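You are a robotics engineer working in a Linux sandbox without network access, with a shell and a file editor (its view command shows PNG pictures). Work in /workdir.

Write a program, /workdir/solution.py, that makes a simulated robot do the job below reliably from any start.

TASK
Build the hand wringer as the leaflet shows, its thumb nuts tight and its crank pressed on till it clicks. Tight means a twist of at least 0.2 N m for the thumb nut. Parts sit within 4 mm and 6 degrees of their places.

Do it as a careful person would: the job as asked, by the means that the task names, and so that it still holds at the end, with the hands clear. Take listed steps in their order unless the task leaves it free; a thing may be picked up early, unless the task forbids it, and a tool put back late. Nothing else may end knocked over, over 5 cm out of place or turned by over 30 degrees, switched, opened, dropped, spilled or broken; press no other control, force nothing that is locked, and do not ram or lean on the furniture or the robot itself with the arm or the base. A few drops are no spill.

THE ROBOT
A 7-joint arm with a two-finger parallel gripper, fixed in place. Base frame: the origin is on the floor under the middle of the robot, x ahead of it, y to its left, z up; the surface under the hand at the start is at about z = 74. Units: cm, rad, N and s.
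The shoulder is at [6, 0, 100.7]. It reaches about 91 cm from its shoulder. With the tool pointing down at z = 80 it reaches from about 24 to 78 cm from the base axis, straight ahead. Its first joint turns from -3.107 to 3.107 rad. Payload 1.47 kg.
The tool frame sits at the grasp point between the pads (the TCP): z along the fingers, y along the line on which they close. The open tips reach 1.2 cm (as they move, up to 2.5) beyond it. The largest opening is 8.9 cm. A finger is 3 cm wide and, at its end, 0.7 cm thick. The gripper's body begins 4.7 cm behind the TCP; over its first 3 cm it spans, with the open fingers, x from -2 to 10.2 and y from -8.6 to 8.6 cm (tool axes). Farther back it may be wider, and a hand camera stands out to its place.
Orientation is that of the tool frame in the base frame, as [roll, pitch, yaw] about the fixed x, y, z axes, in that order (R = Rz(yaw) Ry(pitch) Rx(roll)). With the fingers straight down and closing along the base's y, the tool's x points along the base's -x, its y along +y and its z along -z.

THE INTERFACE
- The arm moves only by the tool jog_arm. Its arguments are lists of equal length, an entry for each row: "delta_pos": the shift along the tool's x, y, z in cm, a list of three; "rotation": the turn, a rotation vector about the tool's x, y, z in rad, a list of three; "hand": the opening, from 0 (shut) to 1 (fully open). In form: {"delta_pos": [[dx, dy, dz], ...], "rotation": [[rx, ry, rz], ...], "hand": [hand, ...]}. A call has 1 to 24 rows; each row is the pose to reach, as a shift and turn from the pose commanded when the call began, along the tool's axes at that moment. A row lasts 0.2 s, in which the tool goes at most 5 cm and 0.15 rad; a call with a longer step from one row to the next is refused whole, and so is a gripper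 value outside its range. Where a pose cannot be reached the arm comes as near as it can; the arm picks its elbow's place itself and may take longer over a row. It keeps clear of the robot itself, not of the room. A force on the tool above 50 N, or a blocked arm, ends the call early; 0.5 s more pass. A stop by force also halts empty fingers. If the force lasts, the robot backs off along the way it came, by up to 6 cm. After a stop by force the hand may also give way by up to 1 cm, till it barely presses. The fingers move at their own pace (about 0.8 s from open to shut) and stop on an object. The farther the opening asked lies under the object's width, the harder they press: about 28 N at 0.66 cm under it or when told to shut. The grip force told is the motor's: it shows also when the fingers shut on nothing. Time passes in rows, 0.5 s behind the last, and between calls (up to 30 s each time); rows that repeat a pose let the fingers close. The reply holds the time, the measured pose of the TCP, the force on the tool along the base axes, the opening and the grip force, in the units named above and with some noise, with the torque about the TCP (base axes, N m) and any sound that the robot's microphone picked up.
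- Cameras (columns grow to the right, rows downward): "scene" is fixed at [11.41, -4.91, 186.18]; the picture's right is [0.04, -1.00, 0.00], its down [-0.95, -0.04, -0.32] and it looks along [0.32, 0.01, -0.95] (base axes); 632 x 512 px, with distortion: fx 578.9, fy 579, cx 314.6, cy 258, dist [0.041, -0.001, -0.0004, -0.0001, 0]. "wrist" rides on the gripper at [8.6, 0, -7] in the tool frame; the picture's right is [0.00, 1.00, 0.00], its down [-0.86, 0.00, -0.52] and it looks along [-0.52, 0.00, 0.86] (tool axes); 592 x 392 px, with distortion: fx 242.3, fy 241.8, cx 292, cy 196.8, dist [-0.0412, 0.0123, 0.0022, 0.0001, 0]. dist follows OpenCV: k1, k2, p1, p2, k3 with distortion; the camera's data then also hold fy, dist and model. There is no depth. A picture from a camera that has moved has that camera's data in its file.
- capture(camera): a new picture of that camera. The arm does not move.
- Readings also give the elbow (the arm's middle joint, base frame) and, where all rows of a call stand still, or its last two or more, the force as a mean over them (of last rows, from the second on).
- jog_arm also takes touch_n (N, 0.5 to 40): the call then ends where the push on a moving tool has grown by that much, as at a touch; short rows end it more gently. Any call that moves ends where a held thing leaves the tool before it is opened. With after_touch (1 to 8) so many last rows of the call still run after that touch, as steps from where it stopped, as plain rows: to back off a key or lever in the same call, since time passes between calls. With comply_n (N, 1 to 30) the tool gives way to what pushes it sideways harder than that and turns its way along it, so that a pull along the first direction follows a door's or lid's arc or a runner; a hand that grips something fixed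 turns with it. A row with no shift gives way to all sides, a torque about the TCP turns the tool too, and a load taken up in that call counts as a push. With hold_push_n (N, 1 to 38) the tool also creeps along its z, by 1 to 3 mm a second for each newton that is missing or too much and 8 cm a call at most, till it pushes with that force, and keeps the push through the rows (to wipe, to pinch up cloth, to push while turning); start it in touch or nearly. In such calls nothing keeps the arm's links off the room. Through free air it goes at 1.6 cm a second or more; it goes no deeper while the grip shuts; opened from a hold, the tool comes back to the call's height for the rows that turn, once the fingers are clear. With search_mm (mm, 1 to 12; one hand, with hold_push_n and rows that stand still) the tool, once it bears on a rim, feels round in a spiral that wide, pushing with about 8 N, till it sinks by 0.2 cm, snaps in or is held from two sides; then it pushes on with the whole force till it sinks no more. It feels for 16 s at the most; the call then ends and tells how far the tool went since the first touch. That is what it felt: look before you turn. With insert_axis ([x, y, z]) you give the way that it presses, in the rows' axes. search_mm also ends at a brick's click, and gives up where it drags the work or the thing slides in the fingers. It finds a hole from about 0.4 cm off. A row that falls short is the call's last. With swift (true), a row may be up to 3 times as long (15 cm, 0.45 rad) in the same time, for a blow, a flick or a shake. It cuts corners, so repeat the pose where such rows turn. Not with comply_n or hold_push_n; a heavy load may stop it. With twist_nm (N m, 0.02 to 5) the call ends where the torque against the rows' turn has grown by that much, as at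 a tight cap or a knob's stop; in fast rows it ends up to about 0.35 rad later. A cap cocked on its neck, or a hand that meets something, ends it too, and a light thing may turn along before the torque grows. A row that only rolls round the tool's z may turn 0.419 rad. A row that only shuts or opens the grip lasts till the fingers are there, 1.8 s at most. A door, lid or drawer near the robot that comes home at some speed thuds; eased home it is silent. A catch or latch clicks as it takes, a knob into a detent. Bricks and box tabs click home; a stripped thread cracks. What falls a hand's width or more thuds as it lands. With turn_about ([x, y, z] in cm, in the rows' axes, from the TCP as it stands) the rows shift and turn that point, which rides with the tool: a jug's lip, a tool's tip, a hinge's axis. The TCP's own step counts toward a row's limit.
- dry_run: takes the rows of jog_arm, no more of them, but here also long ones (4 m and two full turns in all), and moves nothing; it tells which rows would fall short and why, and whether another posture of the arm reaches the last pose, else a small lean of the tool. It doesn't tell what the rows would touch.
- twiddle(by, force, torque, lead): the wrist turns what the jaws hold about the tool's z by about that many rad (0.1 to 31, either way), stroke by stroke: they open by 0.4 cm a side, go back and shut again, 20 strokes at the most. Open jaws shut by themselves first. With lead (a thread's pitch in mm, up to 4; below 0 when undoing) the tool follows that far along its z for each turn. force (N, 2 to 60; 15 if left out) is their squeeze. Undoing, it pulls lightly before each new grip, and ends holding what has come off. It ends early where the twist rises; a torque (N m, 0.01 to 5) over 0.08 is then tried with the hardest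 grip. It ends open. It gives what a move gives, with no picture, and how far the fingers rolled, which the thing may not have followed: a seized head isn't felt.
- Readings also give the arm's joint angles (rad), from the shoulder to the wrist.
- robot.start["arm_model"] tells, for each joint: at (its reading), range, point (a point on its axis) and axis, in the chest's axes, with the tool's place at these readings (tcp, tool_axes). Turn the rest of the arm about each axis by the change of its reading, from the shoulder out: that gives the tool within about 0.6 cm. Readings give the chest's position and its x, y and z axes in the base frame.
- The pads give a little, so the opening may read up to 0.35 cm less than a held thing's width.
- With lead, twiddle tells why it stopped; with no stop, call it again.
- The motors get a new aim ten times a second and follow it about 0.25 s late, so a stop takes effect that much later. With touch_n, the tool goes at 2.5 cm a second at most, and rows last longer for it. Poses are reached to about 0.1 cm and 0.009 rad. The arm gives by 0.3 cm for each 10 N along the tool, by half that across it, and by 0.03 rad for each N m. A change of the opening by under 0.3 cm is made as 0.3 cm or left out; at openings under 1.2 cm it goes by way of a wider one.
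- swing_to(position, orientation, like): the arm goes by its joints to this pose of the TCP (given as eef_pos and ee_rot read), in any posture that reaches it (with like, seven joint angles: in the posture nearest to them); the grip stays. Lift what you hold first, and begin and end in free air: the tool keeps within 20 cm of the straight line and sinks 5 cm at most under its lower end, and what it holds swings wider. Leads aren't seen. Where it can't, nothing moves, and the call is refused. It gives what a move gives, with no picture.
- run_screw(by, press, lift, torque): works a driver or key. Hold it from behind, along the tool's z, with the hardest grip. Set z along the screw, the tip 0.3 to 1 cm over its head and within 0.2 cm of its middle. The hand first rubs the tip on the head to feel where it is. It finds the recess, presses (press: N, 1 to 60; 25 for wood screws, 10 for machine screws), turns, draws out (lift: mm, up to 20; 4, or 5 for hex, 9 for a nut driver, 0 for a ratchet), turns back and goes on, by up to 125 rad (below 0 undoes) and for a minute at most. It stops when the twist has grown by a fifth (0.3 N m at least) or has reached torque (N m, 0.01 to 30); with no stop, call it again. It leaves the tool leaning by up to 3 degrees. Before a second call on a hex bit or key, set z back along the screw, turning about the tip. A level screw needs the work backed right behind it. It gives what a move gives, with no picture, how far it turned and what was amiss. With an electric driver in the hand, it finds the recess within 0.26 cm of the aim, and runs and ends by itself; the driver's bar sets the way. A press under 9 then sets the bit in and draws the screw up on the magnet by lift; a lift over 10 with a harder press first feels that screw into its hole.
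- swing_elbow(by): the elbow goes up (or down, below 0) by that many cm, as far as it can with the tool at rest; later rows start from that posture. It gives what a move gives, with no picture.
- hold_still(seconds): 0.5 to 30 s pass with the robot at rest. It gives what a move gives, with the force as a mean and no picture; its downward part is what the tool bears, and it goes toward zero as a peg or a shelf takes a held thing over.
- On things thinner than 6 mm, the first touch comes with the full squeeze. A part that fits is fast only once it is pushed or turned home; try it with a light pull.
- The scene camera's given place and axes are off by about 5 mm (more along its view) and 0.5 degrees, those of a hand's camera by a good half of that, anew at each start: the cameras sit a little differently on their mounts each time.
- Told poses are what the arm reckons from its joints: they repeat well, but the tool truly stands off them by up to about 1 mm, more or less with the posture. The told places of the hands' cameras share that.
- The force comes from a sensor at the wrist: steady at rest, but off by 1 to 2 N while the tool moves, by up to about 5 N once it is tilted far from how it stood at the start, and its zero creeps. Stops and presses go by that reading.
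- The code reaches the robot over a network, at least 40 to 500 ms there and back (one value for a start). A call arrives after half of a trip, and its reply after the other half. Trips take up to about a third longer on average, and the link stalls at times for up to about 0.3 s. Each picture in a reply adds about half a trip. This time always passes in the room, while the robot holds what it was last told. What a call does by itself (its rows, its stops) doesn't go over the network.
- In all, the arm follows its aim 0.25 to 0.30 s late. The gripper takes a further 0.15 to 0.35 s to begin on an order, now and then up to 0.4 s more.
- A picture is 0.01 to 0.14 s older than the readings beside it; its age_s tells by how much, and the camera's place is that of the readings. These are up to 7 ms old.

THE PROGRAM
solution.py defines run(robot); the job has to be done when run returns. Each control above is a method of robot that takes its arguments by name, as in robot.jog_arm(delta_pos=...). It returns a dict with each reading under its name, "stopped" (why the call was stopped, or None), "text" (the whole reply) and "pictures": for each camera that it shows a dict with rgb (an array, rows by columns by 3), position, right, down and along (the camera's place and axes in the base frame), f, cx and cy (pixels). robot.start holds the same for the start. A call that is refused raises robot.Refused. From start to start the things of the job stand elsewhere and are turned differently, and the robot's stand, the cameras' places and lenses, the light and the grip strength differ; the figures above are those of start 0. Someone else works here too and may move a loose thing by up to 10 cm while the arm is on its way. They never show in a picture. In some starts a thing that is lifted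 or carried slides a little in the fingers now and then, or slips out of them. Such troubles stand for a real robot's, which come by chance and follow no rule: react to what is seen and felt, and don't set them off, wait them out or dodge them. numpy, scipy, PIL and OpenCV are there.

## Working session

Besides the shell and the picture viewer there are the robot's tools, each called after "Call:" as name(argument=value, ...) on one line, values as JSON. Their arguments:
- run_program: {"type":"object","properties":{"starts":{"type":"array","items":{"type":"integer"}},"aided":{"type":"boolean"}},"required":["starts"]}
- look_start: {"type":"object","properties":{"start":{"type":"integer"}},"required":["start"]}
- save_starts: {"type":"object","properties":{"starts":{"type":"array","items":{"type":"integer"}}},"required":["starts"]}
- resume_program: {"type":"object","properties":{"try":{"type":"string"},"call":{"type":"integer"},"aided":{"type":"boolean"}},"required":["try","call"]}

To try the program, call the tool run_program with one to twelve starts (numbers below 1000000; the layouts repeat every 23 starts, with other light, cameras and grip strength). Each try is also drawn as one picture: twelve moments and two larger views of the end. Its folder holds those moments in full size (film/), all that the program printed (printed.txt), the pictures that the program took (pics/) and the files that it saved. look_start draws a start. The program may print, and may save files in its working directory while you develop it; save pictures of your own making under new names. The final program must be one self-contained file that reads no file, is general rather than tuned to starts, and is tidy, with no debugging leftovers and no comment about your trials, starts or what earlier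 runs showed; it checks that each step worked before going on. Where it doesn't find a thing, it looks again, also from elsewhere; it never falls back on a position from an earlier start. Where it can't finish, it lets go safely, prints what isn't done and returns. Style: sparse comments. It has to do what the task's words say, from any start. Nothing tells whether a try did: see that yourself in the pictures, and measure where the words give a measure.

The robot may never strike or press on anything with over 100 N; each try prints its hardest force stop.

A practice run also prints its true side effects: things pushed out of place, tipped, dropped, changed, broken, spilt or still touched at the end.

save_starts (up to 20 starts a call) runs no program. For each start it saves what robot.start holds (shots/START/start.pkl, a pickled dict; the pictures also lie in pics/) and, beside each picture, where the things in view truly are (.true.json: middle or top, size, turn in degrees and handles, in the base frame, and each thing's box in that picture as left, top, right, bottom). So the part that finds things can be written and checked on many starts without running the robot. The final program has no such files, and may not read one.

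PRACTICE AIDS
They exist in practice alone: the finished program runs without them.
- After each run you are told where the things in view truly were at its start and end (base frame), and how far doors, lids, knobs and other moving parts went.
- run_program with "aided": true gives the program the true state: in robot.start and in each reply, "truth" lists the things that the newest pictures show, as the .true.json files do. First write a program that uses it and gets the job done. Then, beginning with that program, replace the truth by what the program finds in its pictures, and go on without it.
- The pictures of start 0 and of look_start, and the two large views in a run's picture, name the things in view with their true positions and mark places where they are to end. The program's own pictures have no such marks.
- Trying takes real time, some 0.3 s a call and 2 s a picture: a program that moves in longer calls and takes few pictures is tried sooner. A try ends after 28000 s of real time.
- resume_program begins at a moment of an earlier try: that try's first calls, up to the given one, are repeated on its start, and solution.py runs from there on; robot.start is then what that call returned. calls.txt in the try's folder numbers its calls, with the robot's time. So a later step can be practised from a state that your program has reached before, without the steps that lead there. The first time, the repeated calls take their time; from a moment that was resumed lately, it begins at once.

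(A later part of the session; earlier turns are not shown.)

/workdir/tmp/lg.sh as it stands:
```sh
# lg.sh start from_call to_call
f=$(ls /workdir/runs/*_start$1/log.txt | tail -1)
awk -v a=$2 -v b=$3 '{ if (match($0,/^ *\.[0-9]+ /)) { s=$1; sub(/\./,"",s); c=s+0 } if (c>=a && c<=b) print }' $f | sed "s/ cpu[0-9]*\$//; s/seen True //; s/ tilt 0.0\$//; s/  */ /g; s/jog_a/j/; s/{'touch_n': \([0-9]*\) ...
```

```bash
cd /workdir && bash tmp/lg.sh 342 303 385 150 | grep -v "^ *snap\|^ *\.[0-9]* j [0-9]* \[0\. 0\. 0\.\]" | sed 's/; the commanded.*//' | head -120
```

```text
 look at spring [79.94 22.07 75.99] yaw -0.0 tilt 0.0 s0.60 
 .305 swing t727 [78.12 21.43 90.79] F [-0.2 0.5 -0.1] [-0.08 -0.05 -0.02] w 8.88 
 .306 j 2 [-0.58 0. 2.94] t728 [78.13 21.54 87.9] F [-0.4 0.6 0.3] [-0.1 -0.07 -0.01] w 8.88 
 .308 swing t731 [74.36 20.42 86.45] F [-0.6 0.8 -0.4] [-0.11 -0.12 -0.07] w 8.88 
 look spring [80.02 22.08 76.03] yaw 0.0 tilt 0.0 s0.56 
 plan 1.6+1.4 w1.5/2.2/2.9 l-12/-12 p[0.1 0. 0.7] drop 0.0
 > pick
 .311 swing t766 [79.58 21.99 83.1] F [-0.4 0.7 -0.2] [-0.13 -0.06 -0.03] w 2.24 
 confirm True s0.55 d[-0.02 0.02 0.02] a[0.04 0.23 0. ] 
 .313 j 5 [-0.91 -0.02 4.28] T5 t769 [79.61 21.98 78.71] F [-0.4 0.4 -0.2] [-0.09 -0.07 0.0] w 2.24 
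 .314 j 4 [-0.12 0. 0.59] T5 t771 [79.61 21.97 78.11] F [-0.3 0.4 -0.1] [-0.08 -0.06 0.0] w 2.24 
 memorise d[ 0. -0. -0.] a[-0. 0.63 -0. ] 
 .317 j 4 [ 1.02 -0.01 -4.89] t776 [79.53 21.99 83.11] F [-0.6 0.5 -0.5] [-0.09 -0.1 -0.02] w 1.44 
 > mount
 .318 j 7 [ -2.81 0.14 -15.91] t778 [73.83 20.32 98.11] F [-0.5 0.6 -0.2] [-0.1 -0.09 -0.01] w 1.44 
 .319 swing t781 [30.75 32.01 98.1] F [-0.7 0.5 -0.7] [-0.08 -0.11 -0.02] w 1.44 
 .320 j 1 [-0.28 0. 1.4 ] t782 [30.84 32.05 96.65] F [-0.6 0.3 -0.5] [-0.08 -0.1 -0.01] w 1.44 
 .321 j 1 [-0.28 0. 1.4 ] T12 t784 [30.79 32.04 95.21] F [-0.5 0.2 -0.1] [-0.05 -0.08 0.0] w 1.44 
 check_load True s0.65 d[-0.37 -0. 0.63] a[-0. -5.12 -0. ] 
 track_bed True s0.70 d[-0.08 -0. -0.02] a[0. 0. 0.04]
 .323 j 1 [ 0.14 -0.07 -0.63] T12 t786 [30.78 32.0 95.92] F [-0.8 0.5 -0.2] [-0.09 -0.1 -0.03] w 1.44 
 check_load True s0.61 d[-0.01 0. 0.01] a[0.01 0.03 0. ] 
 track_bed True s0.72 d[-0.03 0.01 0.03] a[-0. -0. -0.1]
 > to [30.69 32.06 90.87]
 .325 j 3 [-0.11 -0.03 0.55] T9 t788 [30.66 32.03 95.34] F [-0.4 0.5 -0.2] [-0.09 -0.07 0.0] w 1.44 
 .326 j 11 [-0.31 0. 1.06] T9 t791 [30.71 32.1 94.75] F [-0.4 0.0 0.6] [-0.06 -0.07 -0.01] w 1.44 row 11: TOUCH
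 > wiggle
 .327 j 24 [ 0.04 -0.05 0.09] t796 [30.87 32.02 94.73] F [1.5 -1.9 2.7] [-0.13 -0.16 -0.02] w 1.44 
 .328 j 22 [-0.08 0.1 0.1 ] t802 [30.74 32.23 94.76] F [-0.8 1.6 4.1] [-0.04 -0.08 -0.02] w 1.44 
 .329 j 4 [-0.08 -0.02 0.32] T6 t803 [30.73 32.19 94.76] F [-0.4 0.1 1.1] [-0.08 -0.08 -0.01] w 1.44 row 4: TOUCH
 > wiggle
 .330 j 24 [ 0.11 -0.07 0.11] t809 [30.76 32.31 94.76] F [0.6 -0.3 2.6] [-0.13 -0.13 -0.03] w 1.44 
 .331 j 22 [-0.08 0.1 0.1 ] t814 [30.75 32.37 94.73] F [-0.7 1.9 4.4] [-0.05 -0.09 -0.02] w 1.44 
 .332 j 4 [-0.06 -0.04 0.33] T6 t816 [30.73 32.34 94.73] F [-0.5 0.1 1.6] [-0.12 -0.07 -0.02] w 1.44 row 4: TOUCH
 > wiggle
 .333 j 24 [ 0.18 -0.08 0.12] t822 [30.69 32.52 94.74] F [0.6 -0.2 2.4] [-0.12 -0.12 -0.02] w 1.44 
 .334 j 22 [-0.08 0.1 0.1 ] t827 [30.67 32.6 94.76] F [-2.6 -0.4 5.2] [-0.07 -0.04 -0.02] w 1.44 
 .335 j 4 [-0.02 -0.08 0.31] T6 t829 [30.64 32.57 94.76] F [-0.7 0.0 1.3] [-0.11 -0.07 -0.01] w 1.44 row 4: TOUCH
 lower False left [-0.05 0.51 3.89]
 .336 j 2 [ 0.37 0.01 -1.19] t830 [30.69 32.58 96.03] F [-0.7 0.5 -0.2] [-0.1 -0.1 -0.03] w 1.44 
 .337 j 1 [-0.5 -0.16 -0.04] T12 t832 [30.73 32.15 95.87] F [-0.4 0.3 -0.4] [-0.06 -0.06 -0.02] w 1.44 
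 check_load True s0.62 d[ 0.01 -0. -0.01] a[-0. -0.12 -0. ] 
 track_bed True s0.77 d[-0.01 0.02 0.01] a[ 0. 0. -0.02]
 > to [30.68 32.07 90.87]
 .339 j 4 [-0.16 -0. 0.59] T9 t834 [30.7 32.12 95.25] F [-0.6 0.5 -0.3] [-0.09 -0.1 -0.02] w 1.44 
 .340 j 11 [-0.31 0. 1.05] T9 t837 [30.7 32.15 94.74] F [-0.6 0.2 0.4] [-0.12 -0.07 -0.01] w 1.44 row 11: TOUCH
 > wiggle
 .341 j 24 [ 0.08 -0.05 0.11] t843 [30.73 32.2 94.74] F [0.8 0.9 1.6] [-0.05 -0.06 -0.01] w 1.44 
 .342 j 22 [-0.08 0.1 0.1 ] t848 [30.68 32.32 94.74] F [-2.5 1.4 4.5] [0.01 -0.06 -0.04] w 1.44 
 .343 j 4 [-0.08 -0.02 0.31] T6 t850 [30.68 32.27 94.74] F [-0.7 -0.1 1.1] [-0.06 -0.07 -0.02] w 1.44 row 4: TOUCH
 > wiggle
 .344 j 24 [ 0.15 -0.1 0.12] t856 [30.67 32.39 94.74] F [0.6 -0.7 2.0] [-0.05 -0.11 -0.02] w 1.44 
 .345 j 22 [-0.08 0.1 0.1 ] t861 [30.64 32.53 94.76] F [-0.8 1.7 3.9] [0.0 -0.06 -0.01] w 1.44 
 .346 j 4 [-0.06 -0.04 0.32] T6 t863 [30.63 32.48 94.76] F [-0.3 -0.2 1.1] [-0.06 -0.04 -0.01] w 1.44 row 4: TOUCH
 > wiggle
 .347 j 24 [ 0.26 -0.11 0.13] t868 [30.45 32.76 94.66] F [-0.8 -0.2 -0.1] [0.0 -0.11 -0.03] w 1.44 
 .348 j 22 [-0.08 0.1 0.1 ] t874 [30.53 32.74 94.59] F [-0.8 1.2 -0.3] [-0.03 -0.09 -0.02] w 1.44 
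 .349 j 4 [-0.03 -0.08 0.35] T6 t876 [30.51 32.81 94.22] F [-1.2 1.6 -0.1] [-0.04 -0.05 -0.02] w 1.44 
 .350 j 4 [-0.67 0. 2.25] T6 t878 [30.44 32.94 92.39] F [-1.1 0.6 1.0] [-0.02 -0.11 -0.03] w 1.44 row 4: TOUCH
 lower False left [-0.24 0.87 1.52]
 .351 j 4 [ 1. -0. -3.38] t879 [30.45 32.82 95.95] F [-0.7 0.2 -0.2] [-0.04 -0.09 -0.03] w 1.44 
 .352 j 1 [-0.76 -0.01 -0.2 ] T12 t880 [30.65 32.1 95.86] F [-0.9 0.4 0.0] [-0.08 -0.13 -0.03] w 1.44 
 check_load True s0.59 d[ 0.04 0. -0.06] a[ 0. -0.53 0. ] 
 track_bed True s0.79 d[-0. -0.02 0. ] a[-0. -0. -0.02]
 > to [30.58 31.97 90.8 ]
 .354 j 4 [-0.25 -0.14 0.62] T9 t883 [30.56 32.03 95.26] F [-0.8 0.2 0.0] [-0.06 -0.11 -0.04] w 1.44 
 .355 j 11 [-0.32 0. 1.05] T9 t886 [30.61 32.05 94.74] F [-0.7 -0.1 0.3] [-0.03 -0.07 -0.02] w 1.44 row 11: TOUCH
 > wiggle
 .356 j 24 [ 0.07 -0.03 0.1 ] t892 [30.76 31.97 94.69] F [1.2 -3.2 1.8] [-0.15 -0.17 -0.03] w 1.44 
 .357 j 22 [-0.08 0.1 0.1 ] t897 [30.63 32.22 94.74] F [-0.8 1.6 3.8] [0.01 -0.1 -0.04] w 1.44 
 .358 j 5 [-0.1 -0.02 0.38] T6 t899 [30.6 32.17 94.74] F [-1.0 -0.5 1.4] [-0.09 -0.11 -0.03] w 1.44 row 5: TOUCH
 > wiggle
 .359 j 24 [ 0.15 -0.08 0.12] t904 [30.58 32.38 94.73] F [0.4 -0.7 2.4] [-0.06 -0.13 -0.02] w 1.44 
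 .360 j 22 [-0.09 0.1 0.1 ] t910 [30.61 32.51 94.71] F [-0.7 1.4 4.0] [0.0 -0.08 -0.02] w 1.44 
 .361 j 5 [-0.08 -0.04 0.38] T6 t912 [30.61 32.49 94.71] F [-0.6 -0.4 1.4] [-0.09 -0.1 -0.02] w 1.44 row 5: TOUCH
 lower False left [0.03 0.52 3.91]
 .362 j 2 [ 0.35 0.02 -1.1 ] t913 [30.62 32.48 95.85] F [-0.8 0.1 -0.1] [-0.05 -0.11 -0.03] w 1.44 
 .363 j 1 [-0.45 -0.08 -0.14] T12 t914 [30.79 32.01 95.87] F [-0.5 0.1 -0.2] [-0.04 -0.08 -0.02] w 1.44 
 check_load True s0.63 d[ 0.12 -0. -0.17] a[-0.02 -1.93 -0.01] 
 track_bed True s0.79 d[-0. 0.01 0. ] a[ 0. -0. 0.03]
 > to [30.86 31.91 90.59]
 .365 j 4 [-0.37 0.13 0.73] T9 t916 [30.86 31.94 95.03] F [-0.5 0.1 0.1] [-0.06 -0.07 -0.02] w 1.44 
 .366 j 11 [-0.36 0. 1.04] T9 t919 [30.88 31.87 94.57] F [-0.5 -0.3 0.1] [-0.03 -0.09 -0.01] w 1.44 row 9: TOUCH
 > wiggle
 .367 j 24 [-0.04 -0.08 0.07] t925 [30.84 31.87 94.59] F [0.0 -0.7 0.5] [-0.09 -0.14 -0.03] w 1.44 
 .368 j 22 [-0.09 0.11 0.1 ] t930 [30.88 31.84 94.36] F [-0.9 -3.0 0.7] [-0.13 -0.06 0.0] w 1.44 
 .369 j 5 [-0.13 -0.02 0.41] T6 t932 [30.88 31.84 94.04] F [-0.9 -2.9 0.9] [-0.12 -0.11 -0.01] w 1.44 
 .370 j 4 [-0.76 0. 2.22] T6 t934 [30.88 31.82 93.43] F [-0.9 -0.1 -0.1] [-0.01 -0.12 -0.04] w 1.44 row 2: TOUCH
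 > wiggle
 .371 j 24 [-0.04 -0.1 0.07] t939 [30.87 31.8 93.38] F [-0.2 -1.0 -0.2] [-0.06 -0.1 -0.01] w 1.44 
 .372 j 22 [-0.09 0.11 0.1 ] t945 [30.91 31.79 93.14] F [-1.5 -0.8 -0.4] [-0.08 -0.03 -0.01] w 1.44 
 .373 j 3 [-0.52 -0.01 1.56] T6 t946 [30.88 31.79 91.52] F [-1.1 -0.2 0.0] [0.0 -0.1 -0.03] w 1.44 
 .374 j 6 [-0.19 0. 0.57] T6 t949 [30.88 31.79 90.96] F [-0.6 -0.1 -0.3] [0.0 -0.11 -0.02] w 1.44 
 lower True left [ 0.02 -0.12 0.37]
 .376 j 3 [ 1.95 -0.01 -5.67] t952 [30.9 31.81 96.91] F [-0.7 0.0 -0.1] [-0.02 -0.11 -0.02] w 2.76 
 track_bed True s0.79 d[-0.05 -0.01 -0.01] a[ 0. -0. 0.04]
 check_seat True s0.38 d[ 0.05 0.04 -0.06] a[-2.29 1.51 0.02] 
step done
STEP spring [-11.5 3. 13. ] call 377
 look at spring [54.88 17.46 75.99] yaw -0.0 tilt 0.0 s0.57 
 .379 swing t957 [54.56 16.73 87.86] F [-0.6 -0.5 -0.1] [0.04 -0.1 0.01] w 8.88 
 .381 swing t960 [54.21 17.75 87.93] F [-0.5 0.0 -0.4] [-0.03 -0.09 0.01] w 8.88 
 look spring [54.85 17.49 76.04] yaw -0.0 tilt 0.0 s0.51 
 plan 0.7+0.8 w1.5/2.9/2.9 l0/0 p[-0.4 -0.3 0.7] drop 0.0
 > pick
 .384 swing t970 [54.43 17.29 83.1] F [-0.6 -0.1 -0.1] [0.0 -0.08 0.02] w 2.93 
 confirm True s0.50 d[ 0.01 -0.02 -0.01] a[-0.12 0.4 0. ] 
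```

```bash
cd /workdir && bash tmp/lg.sh 343 479 560 150 | grep -v "^ *snap\|swing" | sed 's/; the commanded.*//' | head -75
```

```text
 .480 j 3 [0. 0. 0.] t1429 [48.16 44.4 99.36] F [-0.21 -0.25 0.53] [0.04 -0.04 0.0] w 8.88 
 look at thumb nut [79.92 17.82 75.09] yaw 12.2 tilt 164.8 s0.35 
 .483 j 3 [-4.13 -0. 0.59] t1434 [74.2 16.4 85.55] F [0.0 -0.4 0.8] [0.02 0.06 0.08] w 8.88 
 look thumb nut [80.08 17.84 75.19] yaw -167.5 tilt 11.1 s0.53 
 plan 1.7+0.0 w2.6/4.0/4.0 l-11/0 p[0. 0. 1.] drop 0.0
 > pick
 .485 j 3 [0. 0. 0.] t1439 [74.23 16.41 85.56] F [-0.09 -0.26 0.83] [0.0 0.05 0.06] w 4.0 
 confirm True s0.49 d[ 0.01 -0.01 -0.03] a[-0.01 0.01 0. ] 
 .488 j 5 [-0.69 0.49 4.35] T5 t1444 [79.6 17.56 78.44] F [0.4 -0.6 1.1] [0.06 0.08 0.04] w 4.0 
 .489 j 4 [-0.1 0.06 0.59] T5 t1446 [79.63 17.56 77.83] F [0.2 -0.4 0.5] [0.06 0.04 0.03] w 4.0 
 .490 j 3 [0. 0. 0.] t1448 [79.82 17.45 78.46] F [-0.18 -1.42 4.24] [0.01 -0.02 0.03] w 1.15 
 .491 j 3 [0. 0. 0.] t1450 [79.82 17.45 78.46] F [-0.02 -0.39 0.51] [0.05 -0.01 0.03] w 4.0 
 .492 j 3 [ 0.55 -0.57 -4.31] t1452 [79.53 17.65 82.12] F [-0.1 -0.3 0.6] [0.03 0.0 0.02] w 4.0 
 !! pick Trouble the thumb nut was not gripped
 .493 j 3 [0. 0. 0.] t1454 [79.54 17.66 82.15] F [0.08 -0.25 0.6] [0.05 0.01 0.02] w 8.88 
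 look at thumb nut [80.08 17.83 75.16] yaw -167.5 tilt 11.1 s0.53 
 .494 j 3 [-0.54 -0.21 -5.01] t1456 [78.23 17.36 87.01] F [0.1 -0.6 0.6] [0.07 0.02 0.03] w 8.88 
 .496 j 3 [-4.13 -0. 0.59] t1458 [74.34 16.48 85.71] F [-0.7 -0.5 0.5] [0.03 -0.03 0.07] w 8.88 
 look thumb nut [80.38 17.82 75.28] yaw 49.9 tilt 90.0 s0.35 
 plan NONE
 plan 4.3+2.3 w2.6/4.0/4.0 l45/-45 p[-0.7 -0. 0.3] drop 0.8
 > pick
 .498 j 3 [0. 0. 0.] t1468 [74.37 16.49 85.65] F [-0.39 -0.75 0.64] [0.08 -0.03 0.1] w 4.0 
 .499 j 1 [ 0.08 0. -0.13] t1469 [74.36 16.51 85.9] F [-0.2 -0.5 1.1] [0.04 0.04 0.09] w 4.0 
 .502 j 2 [2.12 0. 2.12] t1475 [79.52 16.82 82.71] F [0.0 -0.3 0.8] [-0.04 0.07 0.09] w 4.0 
 confirm True s0.39 d[ 0.01 -0. 0.01] a[ 0.04 -0.04 -0.33] 
 .504 j 5 [3.11 0. 3.11] T5 t1478 [79.55 16.78 78.3] F [0.1 -0.6 0.9] [0.0 0.07 0.11] w 4.0 
 .505 j 4 [0.42 0. 0.42] T5 t1480 [79.51 16.87 77.7] F [0.3 -0.6 1.0] [-0.01 0.1 0.14] w 4.0 
 .506 j 3 [0. 0. 0.] t1482 [79.53 16.84 77.8] F [0.31 -0.44 2.02] [-0.02 0.0 0.07] w 1.63 
 .507 j 3 [0. 0. 0.] t1484 [79.56 16.85 77.69] F [0.38 -0.74 1.64] [0.01 0.08 0.13] w 3.96 
 .508 j 4 [-3.54 -0. -3.53] t1486 [79.53 16.82 82.8] F [0.5 -0.8 0.8] [0.02 0.11 0.15] w 3.96 
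 !! pick Trouble the thumb nut was not gripped
 .509 j 3 [0. 0. 0.] t1488 [79.52 16.83 82.77] F [0.46 -0.73 0.85] [0.01 0.12 0.16] w 8.83 
 look at thumb nut [80.39 17.82 75.28] yaw 49.0 tilt 90.1 s0.35 
 .510 j 2 [-2.12 -0. -2.12] t1490 [79.53 16.86 85.8] F [0.1 -0.8 0.5] [0.03 0.06 0.12] w 8.83 
 .513 j 3 [-4.13 0. 0.59] t1495 [74.66 16.48 85.76] F [-0.1 -0.7 0.9] [0.06 0.05 0.09] w 8.83 
 look thumb nut [80.71 17.85 75.29] yaw -46.2 tilt 90.0 s0.53 
 plan NONE
 plan NONE
 plan 1.9+9.3 w2.6/4.0/4.0 l30/30 p[ 0.1 -0. 2.1] drop 0.0
 > pick
 .515 j 3 [0. 0. 0.] t1504 [74.68 16.48 85.74] F [-0.13 -0.42 0.95] [0.01 0.06 0.08] w 4.0 
 .517 j 2 [1.5 0. 2.6] t1508 [80.8 17.81 82.61] F [-0.2 0.0 1.0] [0.02 0.01 0.05] w 4.0 
 confirm True s0.52 d[0.03 0.03 0.09] a[-0.18 -0.17 -0.16] 
 .519 j 5 [2.17 0.04 3.72] T5 t1511 [80.81 17.85 78.31] F [-0.3 -0.3 1.0] [0.06 0.0 0.07] w 4.0 
 .520 j 4 [0.3 0. 0.52] T5 t1513 [80.81 17.88 77.69] F [-0.1 -0.3 0.9] [0.05 0.01 0.06] w 4.0 
 .521 j 3 [0. 0. 0.] t1515 [80.81 17.89 77.71] F [-0.1 -0.28 1.29] [0.05 0.01 0.05] w 2.69 
 memorise d[-0. 0. -0.01] a[0. 0.78 0. ] 
 .523 j 4 [-2.52 -0. -4.32] t1517 [80.79 17.93 82.65] F [0.0 -0.6 -0.2] [0.08 0.01 0.06] w 2.69 
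 > set_down
 .524 j 2 [-1.43 -0. -2.46] t1518 [80.77 17.86 85.5] F [0.0 -0.1 0.5] [0.04 0.04 0.03] w 2.69 
 .526 j 2 [ 1.55 -0. 2.57] t1522 [53.99 14.01 82.51] F [-0.1 0.0 -0.5] [-0.01 -0.01 -0.02] w 2.69 
 check_load True s0.79 d[-0.03 -0. 0.01] a[ 0.01 -0. 0.01] 
 .528 j 1 [ 0.03 0. -0.01] t1524 [53.96 14.01 82.53] F [0.1 0.1 -0.4] [-0.02 0.01 -0.02] w 2.69 
 .529 j 7 [ 1.55 -0. 2.57] T4 t1526 [54.0 14.0 79.52] F [0.3 0.2 -0.4] [-0.04 0.03 -0.02] w 2.69 
 .530 j 8 [ 0.57 -0. 0.94] T4 t1529 [54.05 14.01 78.61] F [-0.4 0.0 0.5] [0.01 -0.07 -0.03] w 2.65 row 8: TOUCH
 .531 j 3 [0. 0. 0.] t1530 [54.05 14.01 78.61] F [-0.34 -0.06 0.35] [0.01 -0.08 -0.02] w 3.96 
 .532 j 3 [-3.09 0. -5.14] t1532 [54.04 14.0 84.61] F [-0.1 0.0 0.1] [0.0 -0.01 -0.04] w 3.96 
 .533 j 3 [0. 0. 0.] t1534 [54.03 13.99 84.6] F [-0.17 0.02 0.14] [0.0 -0.01 -0.03] w 8.83 
 look at thumb nut [54.05 14. 76.29] yaw 110.4 tilt 90.0 s0.79 
 .534 j 8 [-2.31 0.49 -2.85] t1536 [53.72 13.39 88.27] F [-0.3 -0.9 0.1] [0.13 -0.05 0.01] w 8.83 
 look thumb nut [54.15 13.98 76.29] yaw 110.3 tilt 90.0 s0.52 
 plan NONE
 plan 2.4+2.1 w2.6/4.0/4.0 l30/-60 p[-0.3 0. 0.8] drop 0.8
 > pick
 .538 j 3 [0. 0. 0.] t1547 [53.37 14.31 88.25] F [0.23 -0.47 0.43] [0.05 0.03 0.01] w 3.96 
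 confirm True s0.56 d[-0.02 -0.01 -0.03] a[-0.06 0.16 -0.55] 
 .541 j 5 [2.23 0.01 3.83] T5 t1553 [52.96 13.57 78.8] F [-0.2 -0.3 0.6] [0.01 0.02 0.07] w 3.96 
 .542 j 4 [0.3 0. 0.52] T5 t1555 [52.95 13.55 78.22] F [-0.2 -0.6 0.8] [0.05 0.03 0.09] w 3.96 
 .543 j 3 [0. 0. 0.] t1557 [52.95 13.57 78.1] F [0.0 -0.35 0.87] [0.03 0.06 0.08] w 2.69 
 memorise d[-0. -0. -0.01] a[-0.01 0.5 -0.02] 
 .545 j 4 [-2.49 -0. -4.34] t1559 [52.99 13.6 83.18] F [0.1 -0.8 0.1] [0.06 0.06 0.1] w 2.69 
 > set_down
 .546 j 3 [-3.38 -0. -5.89] t1561 [52.94 13.66 89.93] F [-0.6 -0.6 0.8] [0.04 -0.02 0.06] w 2.69 
 .550 j 7 [-0.03 1.59 1.09] t1564 [52.96 15.2 89.07] F [0.6 -3.0 -0.9] [0.3 0.05 0.31] w 2.69 
```

```bash
cd /workdir && bash tmp/lg.sh 333 385 425 150 | grep -v "^ *snap\|swing" | sed 's/; the commanded.*//' | head -50; bash tmp/lg.sh 333 525 545 150 | sed 's/; the commanded.*//' | head -40
```

```text
 .385 j 7 [ 1.38 2.48 -15.03] t782 [45.55 57.41 99.32] F [-0.4 0.6 -2.8] [-0.1 -0.06 -0.02] w 1.4 
 .388 j 1 [-0.3 -0. 1.4] t788 [41.21 7.06 97.94] F [-0.4 0.5 -3.2] [-0.1 -0.06 -0.01] w 1.4 
 .389 j 1 [-0.3 -0. 1.4] T12 t790 [41.21 7.06 96.49] F [0.1 0.6 -3.1] [-0.1 0.0 -0.01] w 1.4 
 check_load True s0.74 d[ 0. -0.01 -0.04] a[-0.25 -0.11 0.03] 
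 track_bed False seen False s0.00 d[-0. 0.01 0.02] a[-0. -0. -0.04]
 > find_bed ()
 .391 j 2 [ 0.34 4. -1.63] T12 t793 [41.23 3.12 98.21] F [-0.4 0.6 -3.0] [-0.11 -0.06 -0.02] w 1.4 
 .392 j 4 [ 0.69 8.01 -3.26] t794 [41.29 -4.89 101.53] F [-0.1 0.5 -3.0] [-0.11 -0.05 -0.02] w 1.4 
 track_bed True s0.60 d[-0.02 0.09 -0.03] a[0. 0. 0.13]
 find_bed []
 .394 j 4 [-0.71 -8.05 3.3 ] t796 [41.22 3.14 98.12] F [-0.5 0.5 -3.3] [-0.09 -0.08 -0.01] w 1.4 
 .395 j 2 [-0.35 -4.02 1.66] T12 t799 [41.17 7.2 96.45] F [0.0 0.4 -3.2] [-0.09 -0.02 -0.01] w 1.4 
 check_load True s0.75 d[-0. 0. -0.] a[0.01 0.01 0.01] 
 track_bed False seen False s0.00 d[-0.01 -0.08 0.03] a[-0. -0. -0.16]
 > to [41.16 7.18 93.75]
 .397 j 4 [-0.13 -0. 0.59] T9 t801 [41.22 7.19 95.83] F [-0.3 0.5 -3.1] [-0.09 -0.04 -0.01] w 1.4 
 .398 j 11 [-0.23 0. 1.08] T9 t804 [41.2 7.17 94.72] F [-0.2 0.5 -3.0] [-0.09 -0.03 -0.01] w 1.4 
 .399 j 12 [-0.26 0. 1.22] T9 t807 [41.2 7.16 94.2] F [-0.7 0.4 -2.2] [-0.06 -0.07 -0.02] w 1.4 row 11: TOUCH
 > wiggle
 .400 j 24 [-0.08 0.02 0.11] t813 [41.18 7.12 94.2] F [1.0 0.2 1.9] [-0.11 0.12 0.01] w 1.4 
 .401 j 22 [0.08 0.02 0.19] t818 [41.17 7.16 94.19] F [-2.0 1.3 4.6] [-0.11 0.12 -0.1] w 1.4 
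 .402 j 5 [-0.11 -0.01 0.44] T6 t820 [41.1 7.13 94.2] F [-0.5 0.2 -1.7] [-0.08 -0.02 -0.04] w 1.4 row 4: TOUCH
 > wiggle
 .403 j 24 [-0.25 0.01 0.07] t825 [41.06 7.07 94.18] F [5.0 0.0 -0.5] [-0.09 -0.02 -0.1] w 1.4 
 .404 j 22 [0.08 0.02 0.19] t830 [41.06 7.18 94.17] F [-1.6 1.6 3.7] [-0.14 -0.22 -0.14] w 1.4 
 .405 j 5 [-0.14 -0.03 0.43] T6 t832 [41.05 7.17 94.17] F [1.0 1.0 -1.8] [-0.13 -0.01 -0.1] w 1.4 row 5: TOUCH
 > wiggle
 .406 j 24 [-0.21 -0.07 0.07] t838 [41.05 7.17 94.18] F [3.1 -1.1 -1.8] [-0.25 -0.16 -0.04] w 1.4 
 .407 j 22 [0.08 0.02 0.19] t843 [41.04 7.21 94.17] F [-0.4 -2.2 3.5] [-0.15 -0.11 -0.21] w 1.4 
 .408 j 5 [-0.18 -0.05 0.39] T6 t845 [41.03 7.21 94.17] F [0.8 0.5 -2.0] [-0.1 -0.1 -0.17] w 1.4 row 5: TOUCH
 > wiggle
 .409 j 24 [-0.21 -0.09 0.05] t850 [41.02 7.21 94.18] F [3.9 -2.0 -1.4] [-0.23 -0.03 0.1] w 1.4 
 .410 j 22 [0.08 0.02 0.19] t856 [41.01 7.2 94.17] F [-1.0 -2.7 3.3] [-0.1 -0.03 0.01] w 1.4 
 .411 j 5 [-0.26 -0.08 0.38] T6 t858 [41.01 7.2 94.17] F [0.4 0.5 -2.5] [-0.16 -0.17 0.0] w 1.4 row 5: TOUCH
 lower False left [-0.15 0.02 0.42]
 .412 j 3 [ 0.48 -0.01 -2.25] t859 [41.03 7.22 96.47] F [-0.2 0.7 -3.2] [-0.12 -0.03 -0.01] w 1.4 
 .413 j 1 [ 0.02 -0.03 0. ] T12 t860 [41.03 7.21 96.45] F [-0.1 0.6 -3.1] [-0.1 -0.02 -0.01] w 1.4 
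 check_load True s0.76 d[-0.07 -0. 0.38] a[-0.23 -1.33 -0.08] 
 track_bed False seen False s0.00 d[ 0. -0.07 0.03] a[-0. 0. -0.17]
 > find_bed ()
 .415 j 2 [ 0.35 4. -1.63] T12 t863 [41.02 3.22 98.16] F [-0.2 0.8 -3.0] [-0.13 -0.03 -0.02] w 1.4 
 .416 j 4 [ 0.69 8. -3.26] t865 [41.01 -4.76 101.45] F [-0.5 0.6 -3.2] [-0.12 -0.07 -0.02] w 1.4 
 .417 j 1 [0.25 0.06 0.12] t866 [41.32 -4.84 101.36] F [-0.4 0.7 -3.4] [-0.13 -0.07 -0.02] w 1.4 
 track_bed True s0.64 d[ 0.02 0.02 -0.02] a[ 0. 0. -0.06]
 find_bed []
 .419 j 4 [-0.69 -8. 3.02] t868 [41.15 3.24 98.23] F [-0.3 1.1 -2.8] [-0.15 -0.03 -0.01] w 1.4 
 .420 j 2 [-0.38 -3.99 1.51] T12 t870 [41.14 7.21 96.76] F [-0.5 0.7 -3.1] [-0.12 -0.07 -0.02] w 1.4 
 check_load True s0.77 d[ 0. -0. -0.02] a[-0.27 -0.06 -0.06] 
 track_bed False seen False s0.00 d[ 0.01 -0.09 0.01] a[-0. 0. -0.03]
 > to [41.09 7.17 94.08]
 .526 j 4 [ 0.02 -0. -5. ] t1374 [52.04 -13.4 83.06] F [-0.9 0.0 -1.0] [-0.04 -0.13 -0.01] w 2.65 
 > mount
 .527 j 7 [ 0.07 -0.01 -15. ] t1376 [52.03 -13.34 98.07] F [-0.7 0.3 -1.0] [-0.08 -0.1 -0.01] w 2.65 
 .528 swing t1378 [30.21 10.05 98.1] F [-0.6 0.3 -0.7] [-0.08 -0.09 -0.01] w 2.65 
 .529 j 1 [0.01 0. 1.45] t1379 [30.22 10.09 96.58] F [-0.8 -0.2 -0.6] [-0.02 -0.11 -0.02] w 2.65 
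 .530 j 1 [0.01 0. 1.45] T12 t1380 [30.21 10.07 95.19] F [-0.7 0.0 -1.1] [-0.04 -0.1 -0.01] w 2.65 
 snap #126
 check_load True s0.80 d[ 0.01 0. -0.01] a[ 0.03 0.12 -0. ] 
 track_bed False seen False s0.00 d[-0. -0.03 0.02] a[-0. 0. -0.03]
 > find_bed ()
 .532 j 3 [-0.02 6. -2.5 ] T12 t1384 [30.27 4.02 97.71] F [-0.8 0.0 -1.0] [-0.04 -0.13 -0.01] w 2.65 
 .533 j 3 [-0.02 6. -2.5 ] t1385 [30.32 -1.99 100.16] F [-0.7 -0.1 -0.9] [-0.04 -0.1 -0.01] w 2.65 
 snap #127
 track_bed False seen False s0.00 d[ 0.01 -0.01 -0.01] a[ 0. -0. 0.05]
 .535 swing t1388 [51.99 19.58 104.31] F [-0.3 0.7 -1.9] [-0.22 -0.07 -0.02] w 2.65 
 snap #128
 .537 swing t1390 [52.27 18.09 104.08] F [0.3 -0.1 -0.9] [-0.12 0.02 -0.01] w 0.0 thud thud the held thing left the tool
 !! find_bed Lost the thumb nut slipped out of the fingers
 .538 j 13 [ 1.36 -0. -3.76] t1394 [52.29 18.16 108.06] F [-0.21 0.71 -1.36] [-0.2 -0.07 -0.02] w 0.0 
 .539 j 3 [0. 0. 0.] t1396 [52.29 18.16 108.06] F [-0.23 0.74 -1.41] [-0.23 -0.09 -0.03] w 8.88 
 > look_around thumb nut
 .540 swing t1400 [52.94 17.62 98.42] F [-0.7 0.0 -0.2] [-0.03 -0.11 -0.05] w 8.88 
 snap #129
 .542 swing t1403 [52.96 17.58 98.48] F [-0.4 0.3 -1.1] [-0.12 -0.07 -0.01] w 8.88 
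 snap #130
 .544 swing t1406 [46.13 15.11 97.3] F [-0.5 0.8 -2.0] [-0.09 -0.18 -0.08] w 8.88 
 snap #131
 look_around [(thum [56.8 -11.8 75.8] np.float64(0.56)) (thum [60.0 -0.6 75.1] np.float64(0.46))]
 look at thumb nut [ 56.77 -11.78 75.76] yaw 0.0 tilt 0.0 s0.56 
```

```bash
cd /workdir && export OMP_NUM_THREADS=1 OPENBLAS_NUM_THREADS=1; cat src/f_fit.py | sed -n 1,216p
```

```text
def in_front(view, thing, others):
    """Those of the others that may hide some of the thing."""
    ray = thing.middle - view.eye
    found = []
    for other in others:
        d = other.middle - view.eye
        f = np.clip(d @ ray / (ray @ ray), 0, 1)
        if other is not thing and np.linalg.norm(d - f * ray) < other.kind.radius + thing.kind.radius:
            found.append(other)
    return found


def match(view, thing, others, reach):
    """Pairs the thing's visible edge points with edges in the picture."""
    points, tangents = thing.kind.edges(apply(inv(thing.T), view.eye))
    X, tangents = apply(thing.T, points), tangents @ thing.T[:3, :3].T
    Q = apply(inv(view.T), X)
    keep = np.flatnonzero(view.inside(view.pixels(Q)) & (Q[:, 2] > 2))
    for other in [thing] + in_front(view, thing, others):
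        if len(keep):
            keep = keep[other.entry(X[keep], view.eye - X[keep], -0.06 if other is thing else 0.0) > 1]
    if len(keep) < 6:
        return None
    X, Q = X[keep], Q[keep]
    uv = view.pixels(Q)
    normal = unit(view.project(X + 0.05 * tangents[keep]) - uv)[:, ::-1] * [1, -1]
    strengths, offsets = view.crossings(uv, normal, reach)
    best = np.arange(len(uv)), (strengths / (strengths + 25) * np.exp(-(offsets / reach) ** 2)).argmax(1)
    offset, strength = offsets[best], strengths[best]
    slope = np.c_[normal, -(normal * Q[:, :2]).sum(1) / Q[:, 2]] * (view.K[0, 0] / Q[:, 2:])
    weight = 4 * (strength / (strength + 25)) ** 2 / (1 + (offset / (0.35 * reach)) ** 2) ** 2
    world_slope = slope @ view.T[:3, :3].T
    return Match(np.c_[world_slope, np.cross(X - thing.middle, world_slope)], -np.c_[slope, np.cross(Q, slope)],
                 offset, strength, weight, strengths, uv + offset[:, None] * normal)


Match = collections.namedtuple("Match", "by_thing by_camera offset strength weight profile pixel")


def lattice(*spans):
    """All small motions [shift, turn] on a grid; each span is (direction, half its range, steps)."""
    steps = np.meshgrid(*(np.linspace(-half, half, n) for _, half, n in spans))
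    return np.stack(steps, -1).reshape(-1, len(spans)) @ np.array([d for d, _, _ in spans])


def votes(profile, shifts, blur):
    """For each column of pixel shifts, how much edge the points then lie on."""
    support = ndimage.gaussian_filter1d(profile ** 2 / (profile ** 2 + 400), 2 * blur, axis=1, mode="constant")
    support[:, [0, -1]] = 0
    n = support.shape[1]
    return np.take_along_axis(support, (2 * shifts + n / 2).astype(np.int32).clip(0, n - 1), 1).sum(0)


def leap(thing, views, others, motions, reach, blur=1.0):
    """Moves the thing by that one of the motions which puts most of its edges on edges."""
    tally = np.zeros(len(motions))
    for view in views:
        m = match(view, thing, others, reach)
        if m:
            tally += votes(m.profile, m.by_thing.astype(np.float32) @ motions.T.astype(np.float32), blur)
    if tally.any():
        nudge(thing, motions[tally.argmax()])


def firmness(shift, tilt, height=None, spin=None):
    """How firmly a pose is kept, from the spreads that it may have."""
    return np.diag(1 / np.array([shift, shift, height or shift, tilt, tilt, spin or tilt]) ** 2)


def slackness(tool, sideways, deeper, tilt):
    """How firmly a held part keeps its pose: it can only slide and turn between the pads."""
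    axes = np.kron(np.eye(2), tool[:3, :3])
    return axes @ np.diag(1 / np.array([sideways, 0.02, deeper, 0.005, tilt, 0.005]) ** 2) @ axes.T


def anchor(thing, home, firm):
    """Normal equations that draw a thing towards the pose `home`."""
    error = np.r_[apply(home, thing.kind.middle) - thing.middle, rotvec(home[:3, :3] @ thing.T[:3, :3].T)]
    A = firm.copy()
    if thing.kind.axis is not None:
        A[3:, 3:] += 1e7 * np.outer(thing.T[:3, thing.kind.axis], thing.T[:3, thing.kind.axis])
    return A, firm @ error


def nudge(thing, x):
    middle, R = thing.middle + x[:3], turn(x[3:]) @ thing.T[:3, :3]
    thing.T = pose(middle - R @ thing.kind.middle, R)


def refine(thing, views, others, firm, reaches=(4, 3, 2, 1.5, 1.5)):
    home = thing.T
    for reach in reaches:
        A, b = anchor(thing, home, firm)
        for view in views:
            m = match(view, thing, others, reach)
            if m:
                A += m.by_thing.T @ (m.by_thing * m.weight[:, None])
                b += m.by_thing.T @ (m.weight * m.offset)
        nudge(thing, np.linalg.solve(A, b))


def likeness(view, thing, others):
    """The thing's kind, with the edges that this picture shows on it in place of the drawn ones."""
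    uv = view.grid(3)
    uv = uv[np.isfinite(thing.entry(view.eye, view.rays(uv), 0.2))]
    soft = cv2.GaussianBlur(view.rgb, (0, 0), 0.8)
    gx, gy = (cv2.Scharr(soft, cv2.CV_32F, *d) for d in ((1, 0), (0, 1)))
    xx, yy, xy = (view.at(cv2.GaussianBlur(g.sum(2), (0, 0), 2.0), uv) for g in (gx * gx, gy * gy, gx * gy))
    angle, straight = 0.5 * np.arctan2(2 * xy, xx - yy), np.hypot(2 * xy, xx - yy) > 0.7 * (xx + yy)
    normal = np.c_[np.cos(angle), np.sin(angle)]
    strengths, offsets = view.crossings(uv, normal, 1.5)
    best = np.arange(len(uv)), strengths.argmax(1)
    uv = uv + offsets[best][:, None] * normal
    rays = view.rays(uv)
    depth = thing.entry(view.eye, rays, 0.1)
    keep = np.isfinite(depth) & straight & (strengths[best] > 12)
    for other in in_front(view, thing, others):
        keep &= other.entry(view.eye, rays, 0.25) > depth - 0.6
    kind = copy.copy(thing.kind)
    kind.points = apply(inv(thing.T), view.eye + rays[keep] * depth[keep, None])
    kind.tangents = unit(view.rays(uv + normal[:, ::-1] * [1, -1]) - rays)[keep] @ thing.T[:3, :3]
    kind.cones = []
    return kind


def edges_met(view, thing):
    """In how many small cells of the picture the thing's edges lie on edges."""
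    m = match(view, thing, [], 1.5)
    cells = np.zeros((view.width // 3 + 1, view.height // 3 + 1))
    if m:
        np.maximum.at(cells, tuple((m.pixel // 3).astype(int).T), hits(m))
    return cells.sum()


def place_camera(hand_view):
    """A first guess at the camera's place on the hand, from the fingers' outline."""
    for half, reach in ((0.9, 28), (0.2, 7)):
        m = match(hand_view, Thing(FINGERS, hand_view.tool), [], reach)
        motions = lattice(*((d, half, 21) for d in np.eye(6)[:3]))
        step = motions[votes(m.profile * 0.3, m.by_camera @ motions.T, 0.7 + half).argmax()]
        hand_view.mount[:] = hand_view.mount @ pose(step[:3])


def calibrate(hand_view, things, views, others, reaches):
    """Fits the camera's place on the hand to the fingers' outline, together with the poses of level things."""
    mount, homes, fingers = hand_view.mount, [t.T for t in things], Thing(FINGERS, hand_view.tool)
    for reach in reaches:
        A, b = np.zeros((6 + 6 * len(things),) * 2), np.zeros(6 + 6 * len(things))
        A[:6, :6] = firmness(0.5, 0.004)
        b[:6] = -A[:6, :6] @ np.r_[mount[:3, 3], rotvec(mount[:3, :3])]
        m = match(hand_view, fingers, [], reach)
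        A[:6, :6] += m.by_camera.T @ (m.by_camera * m.weight[:, None])
        b[:6] += m.by_camera.T @ (m.weight * m.offset)
        for i, (thing, home) in enumerate(zip(things, homes)):
            own = np.arange(6) + 6 + 6 * i
            both = np.r_[:6, own]
            A[np.ix_(own, own)], b[own] = anchor(thing, home, firmness(1.0, 1e-4, spin=0.1))
            for view in views:
                m = match(view, thing, others, reach)
                if m:
                    J = np.c_[m.by_camera, m.by_thing]
                    A[np.ix_(both, both)] += 0.2 * J.T @ (J * m.weight[:, None])
                    b[both] += 0.2 * J.T @ (m.weight * m.offset)
        x = np.linalg.solve(A, b).reshape(-1, 6)
        mount[:] = mount @ pose(x[0, :3], turn(x[0, 3:]))
        for thing, step in zip(things, x[1:]):
            nudge(thing, step)


def overlap(view, thing, others):
    """Pixel sums: the thing's colour inside its outline, the outline's area, and its colour in a rim around."""
    Q = apply(inv(view.T) @ thing.T, thing.kind.hull)
    uv = view.pixels(Q[Q[:, 2] > 1])
    if len(uv) == 0:
        return np.zeros(4)
    lo, hi = uv.min(0) - 8, uv.max(0) + 8
    step = max(1.0, math.sqrt(np.prod(np.minimum(hi - lo, 500)) / 1200))
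    uv = view.grid(step, lo, hi)
    if len(uv) == 0:
        return np.zeros(4)
    rays = view.rays(uv)
    near, inner = thing.entry(view.eye, rays, 0.4), thing.entry(view.eye, rays)
    depth, body = np.where(np.isfinite(inner), inner, near), np.isfinite(inner)
    rim = np.isfinite(near) & ~body
    for other in in_front(view, thing, others):
        hit = other.entry(view.eye, rays, 0.05)
        body &= hit > depth - 0.2
        rim &= (hit > depth - 0.2) if set(other.kind.colours).isdisjoint(thing.kind.colours) else np.isinf(hit)
    colour = tint(view.at(view.colours, uv), thing.kind)
    return step ** 2 * np.array([colour[body].sum(), body.sum(), colour[rim].sum(), rim.sum()])


def hits(m):
    """How well each of a match's points lies on an edge, from 0 to 1."""
    return m.strength ** 2 / (m.strength ** 2 + 100) * np.exp(-(m.offset / 0.9) ** 2)


def judge(thing, views, others):
    """Scores how well edges and colours bear the thing out; False if too little of it is in view."""
    met, count, sums = 0.0, 0, np.zeros(4)
    for view in views:
        m = match(view, thing, others, 1.5)
        if m:
            met += hits(m).sum()
            count += len(m.offset)
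            sums += overlap(view, thing, others)
    if count < 0.25 * len(thing.kind.points):
        return False
    inside, around = sums[0] / (sums[1] + 1), sums[2] / (sums[3] + 1)
    colour = math.sqrt(inside) * (1 if thing.kind.colours == ["pale"] else 1 - 0.7 * around)
    thing.score, thing.evidence = met / count * colour, (met - 0.2 * count) * thing.kind.step * colour
    if thing.kind.marks:
        thing.evidence += 1.5 * colour * sum(edges_met(view, Thing(thing.kind.marks, thing.T)) for view in views)
    return True
```

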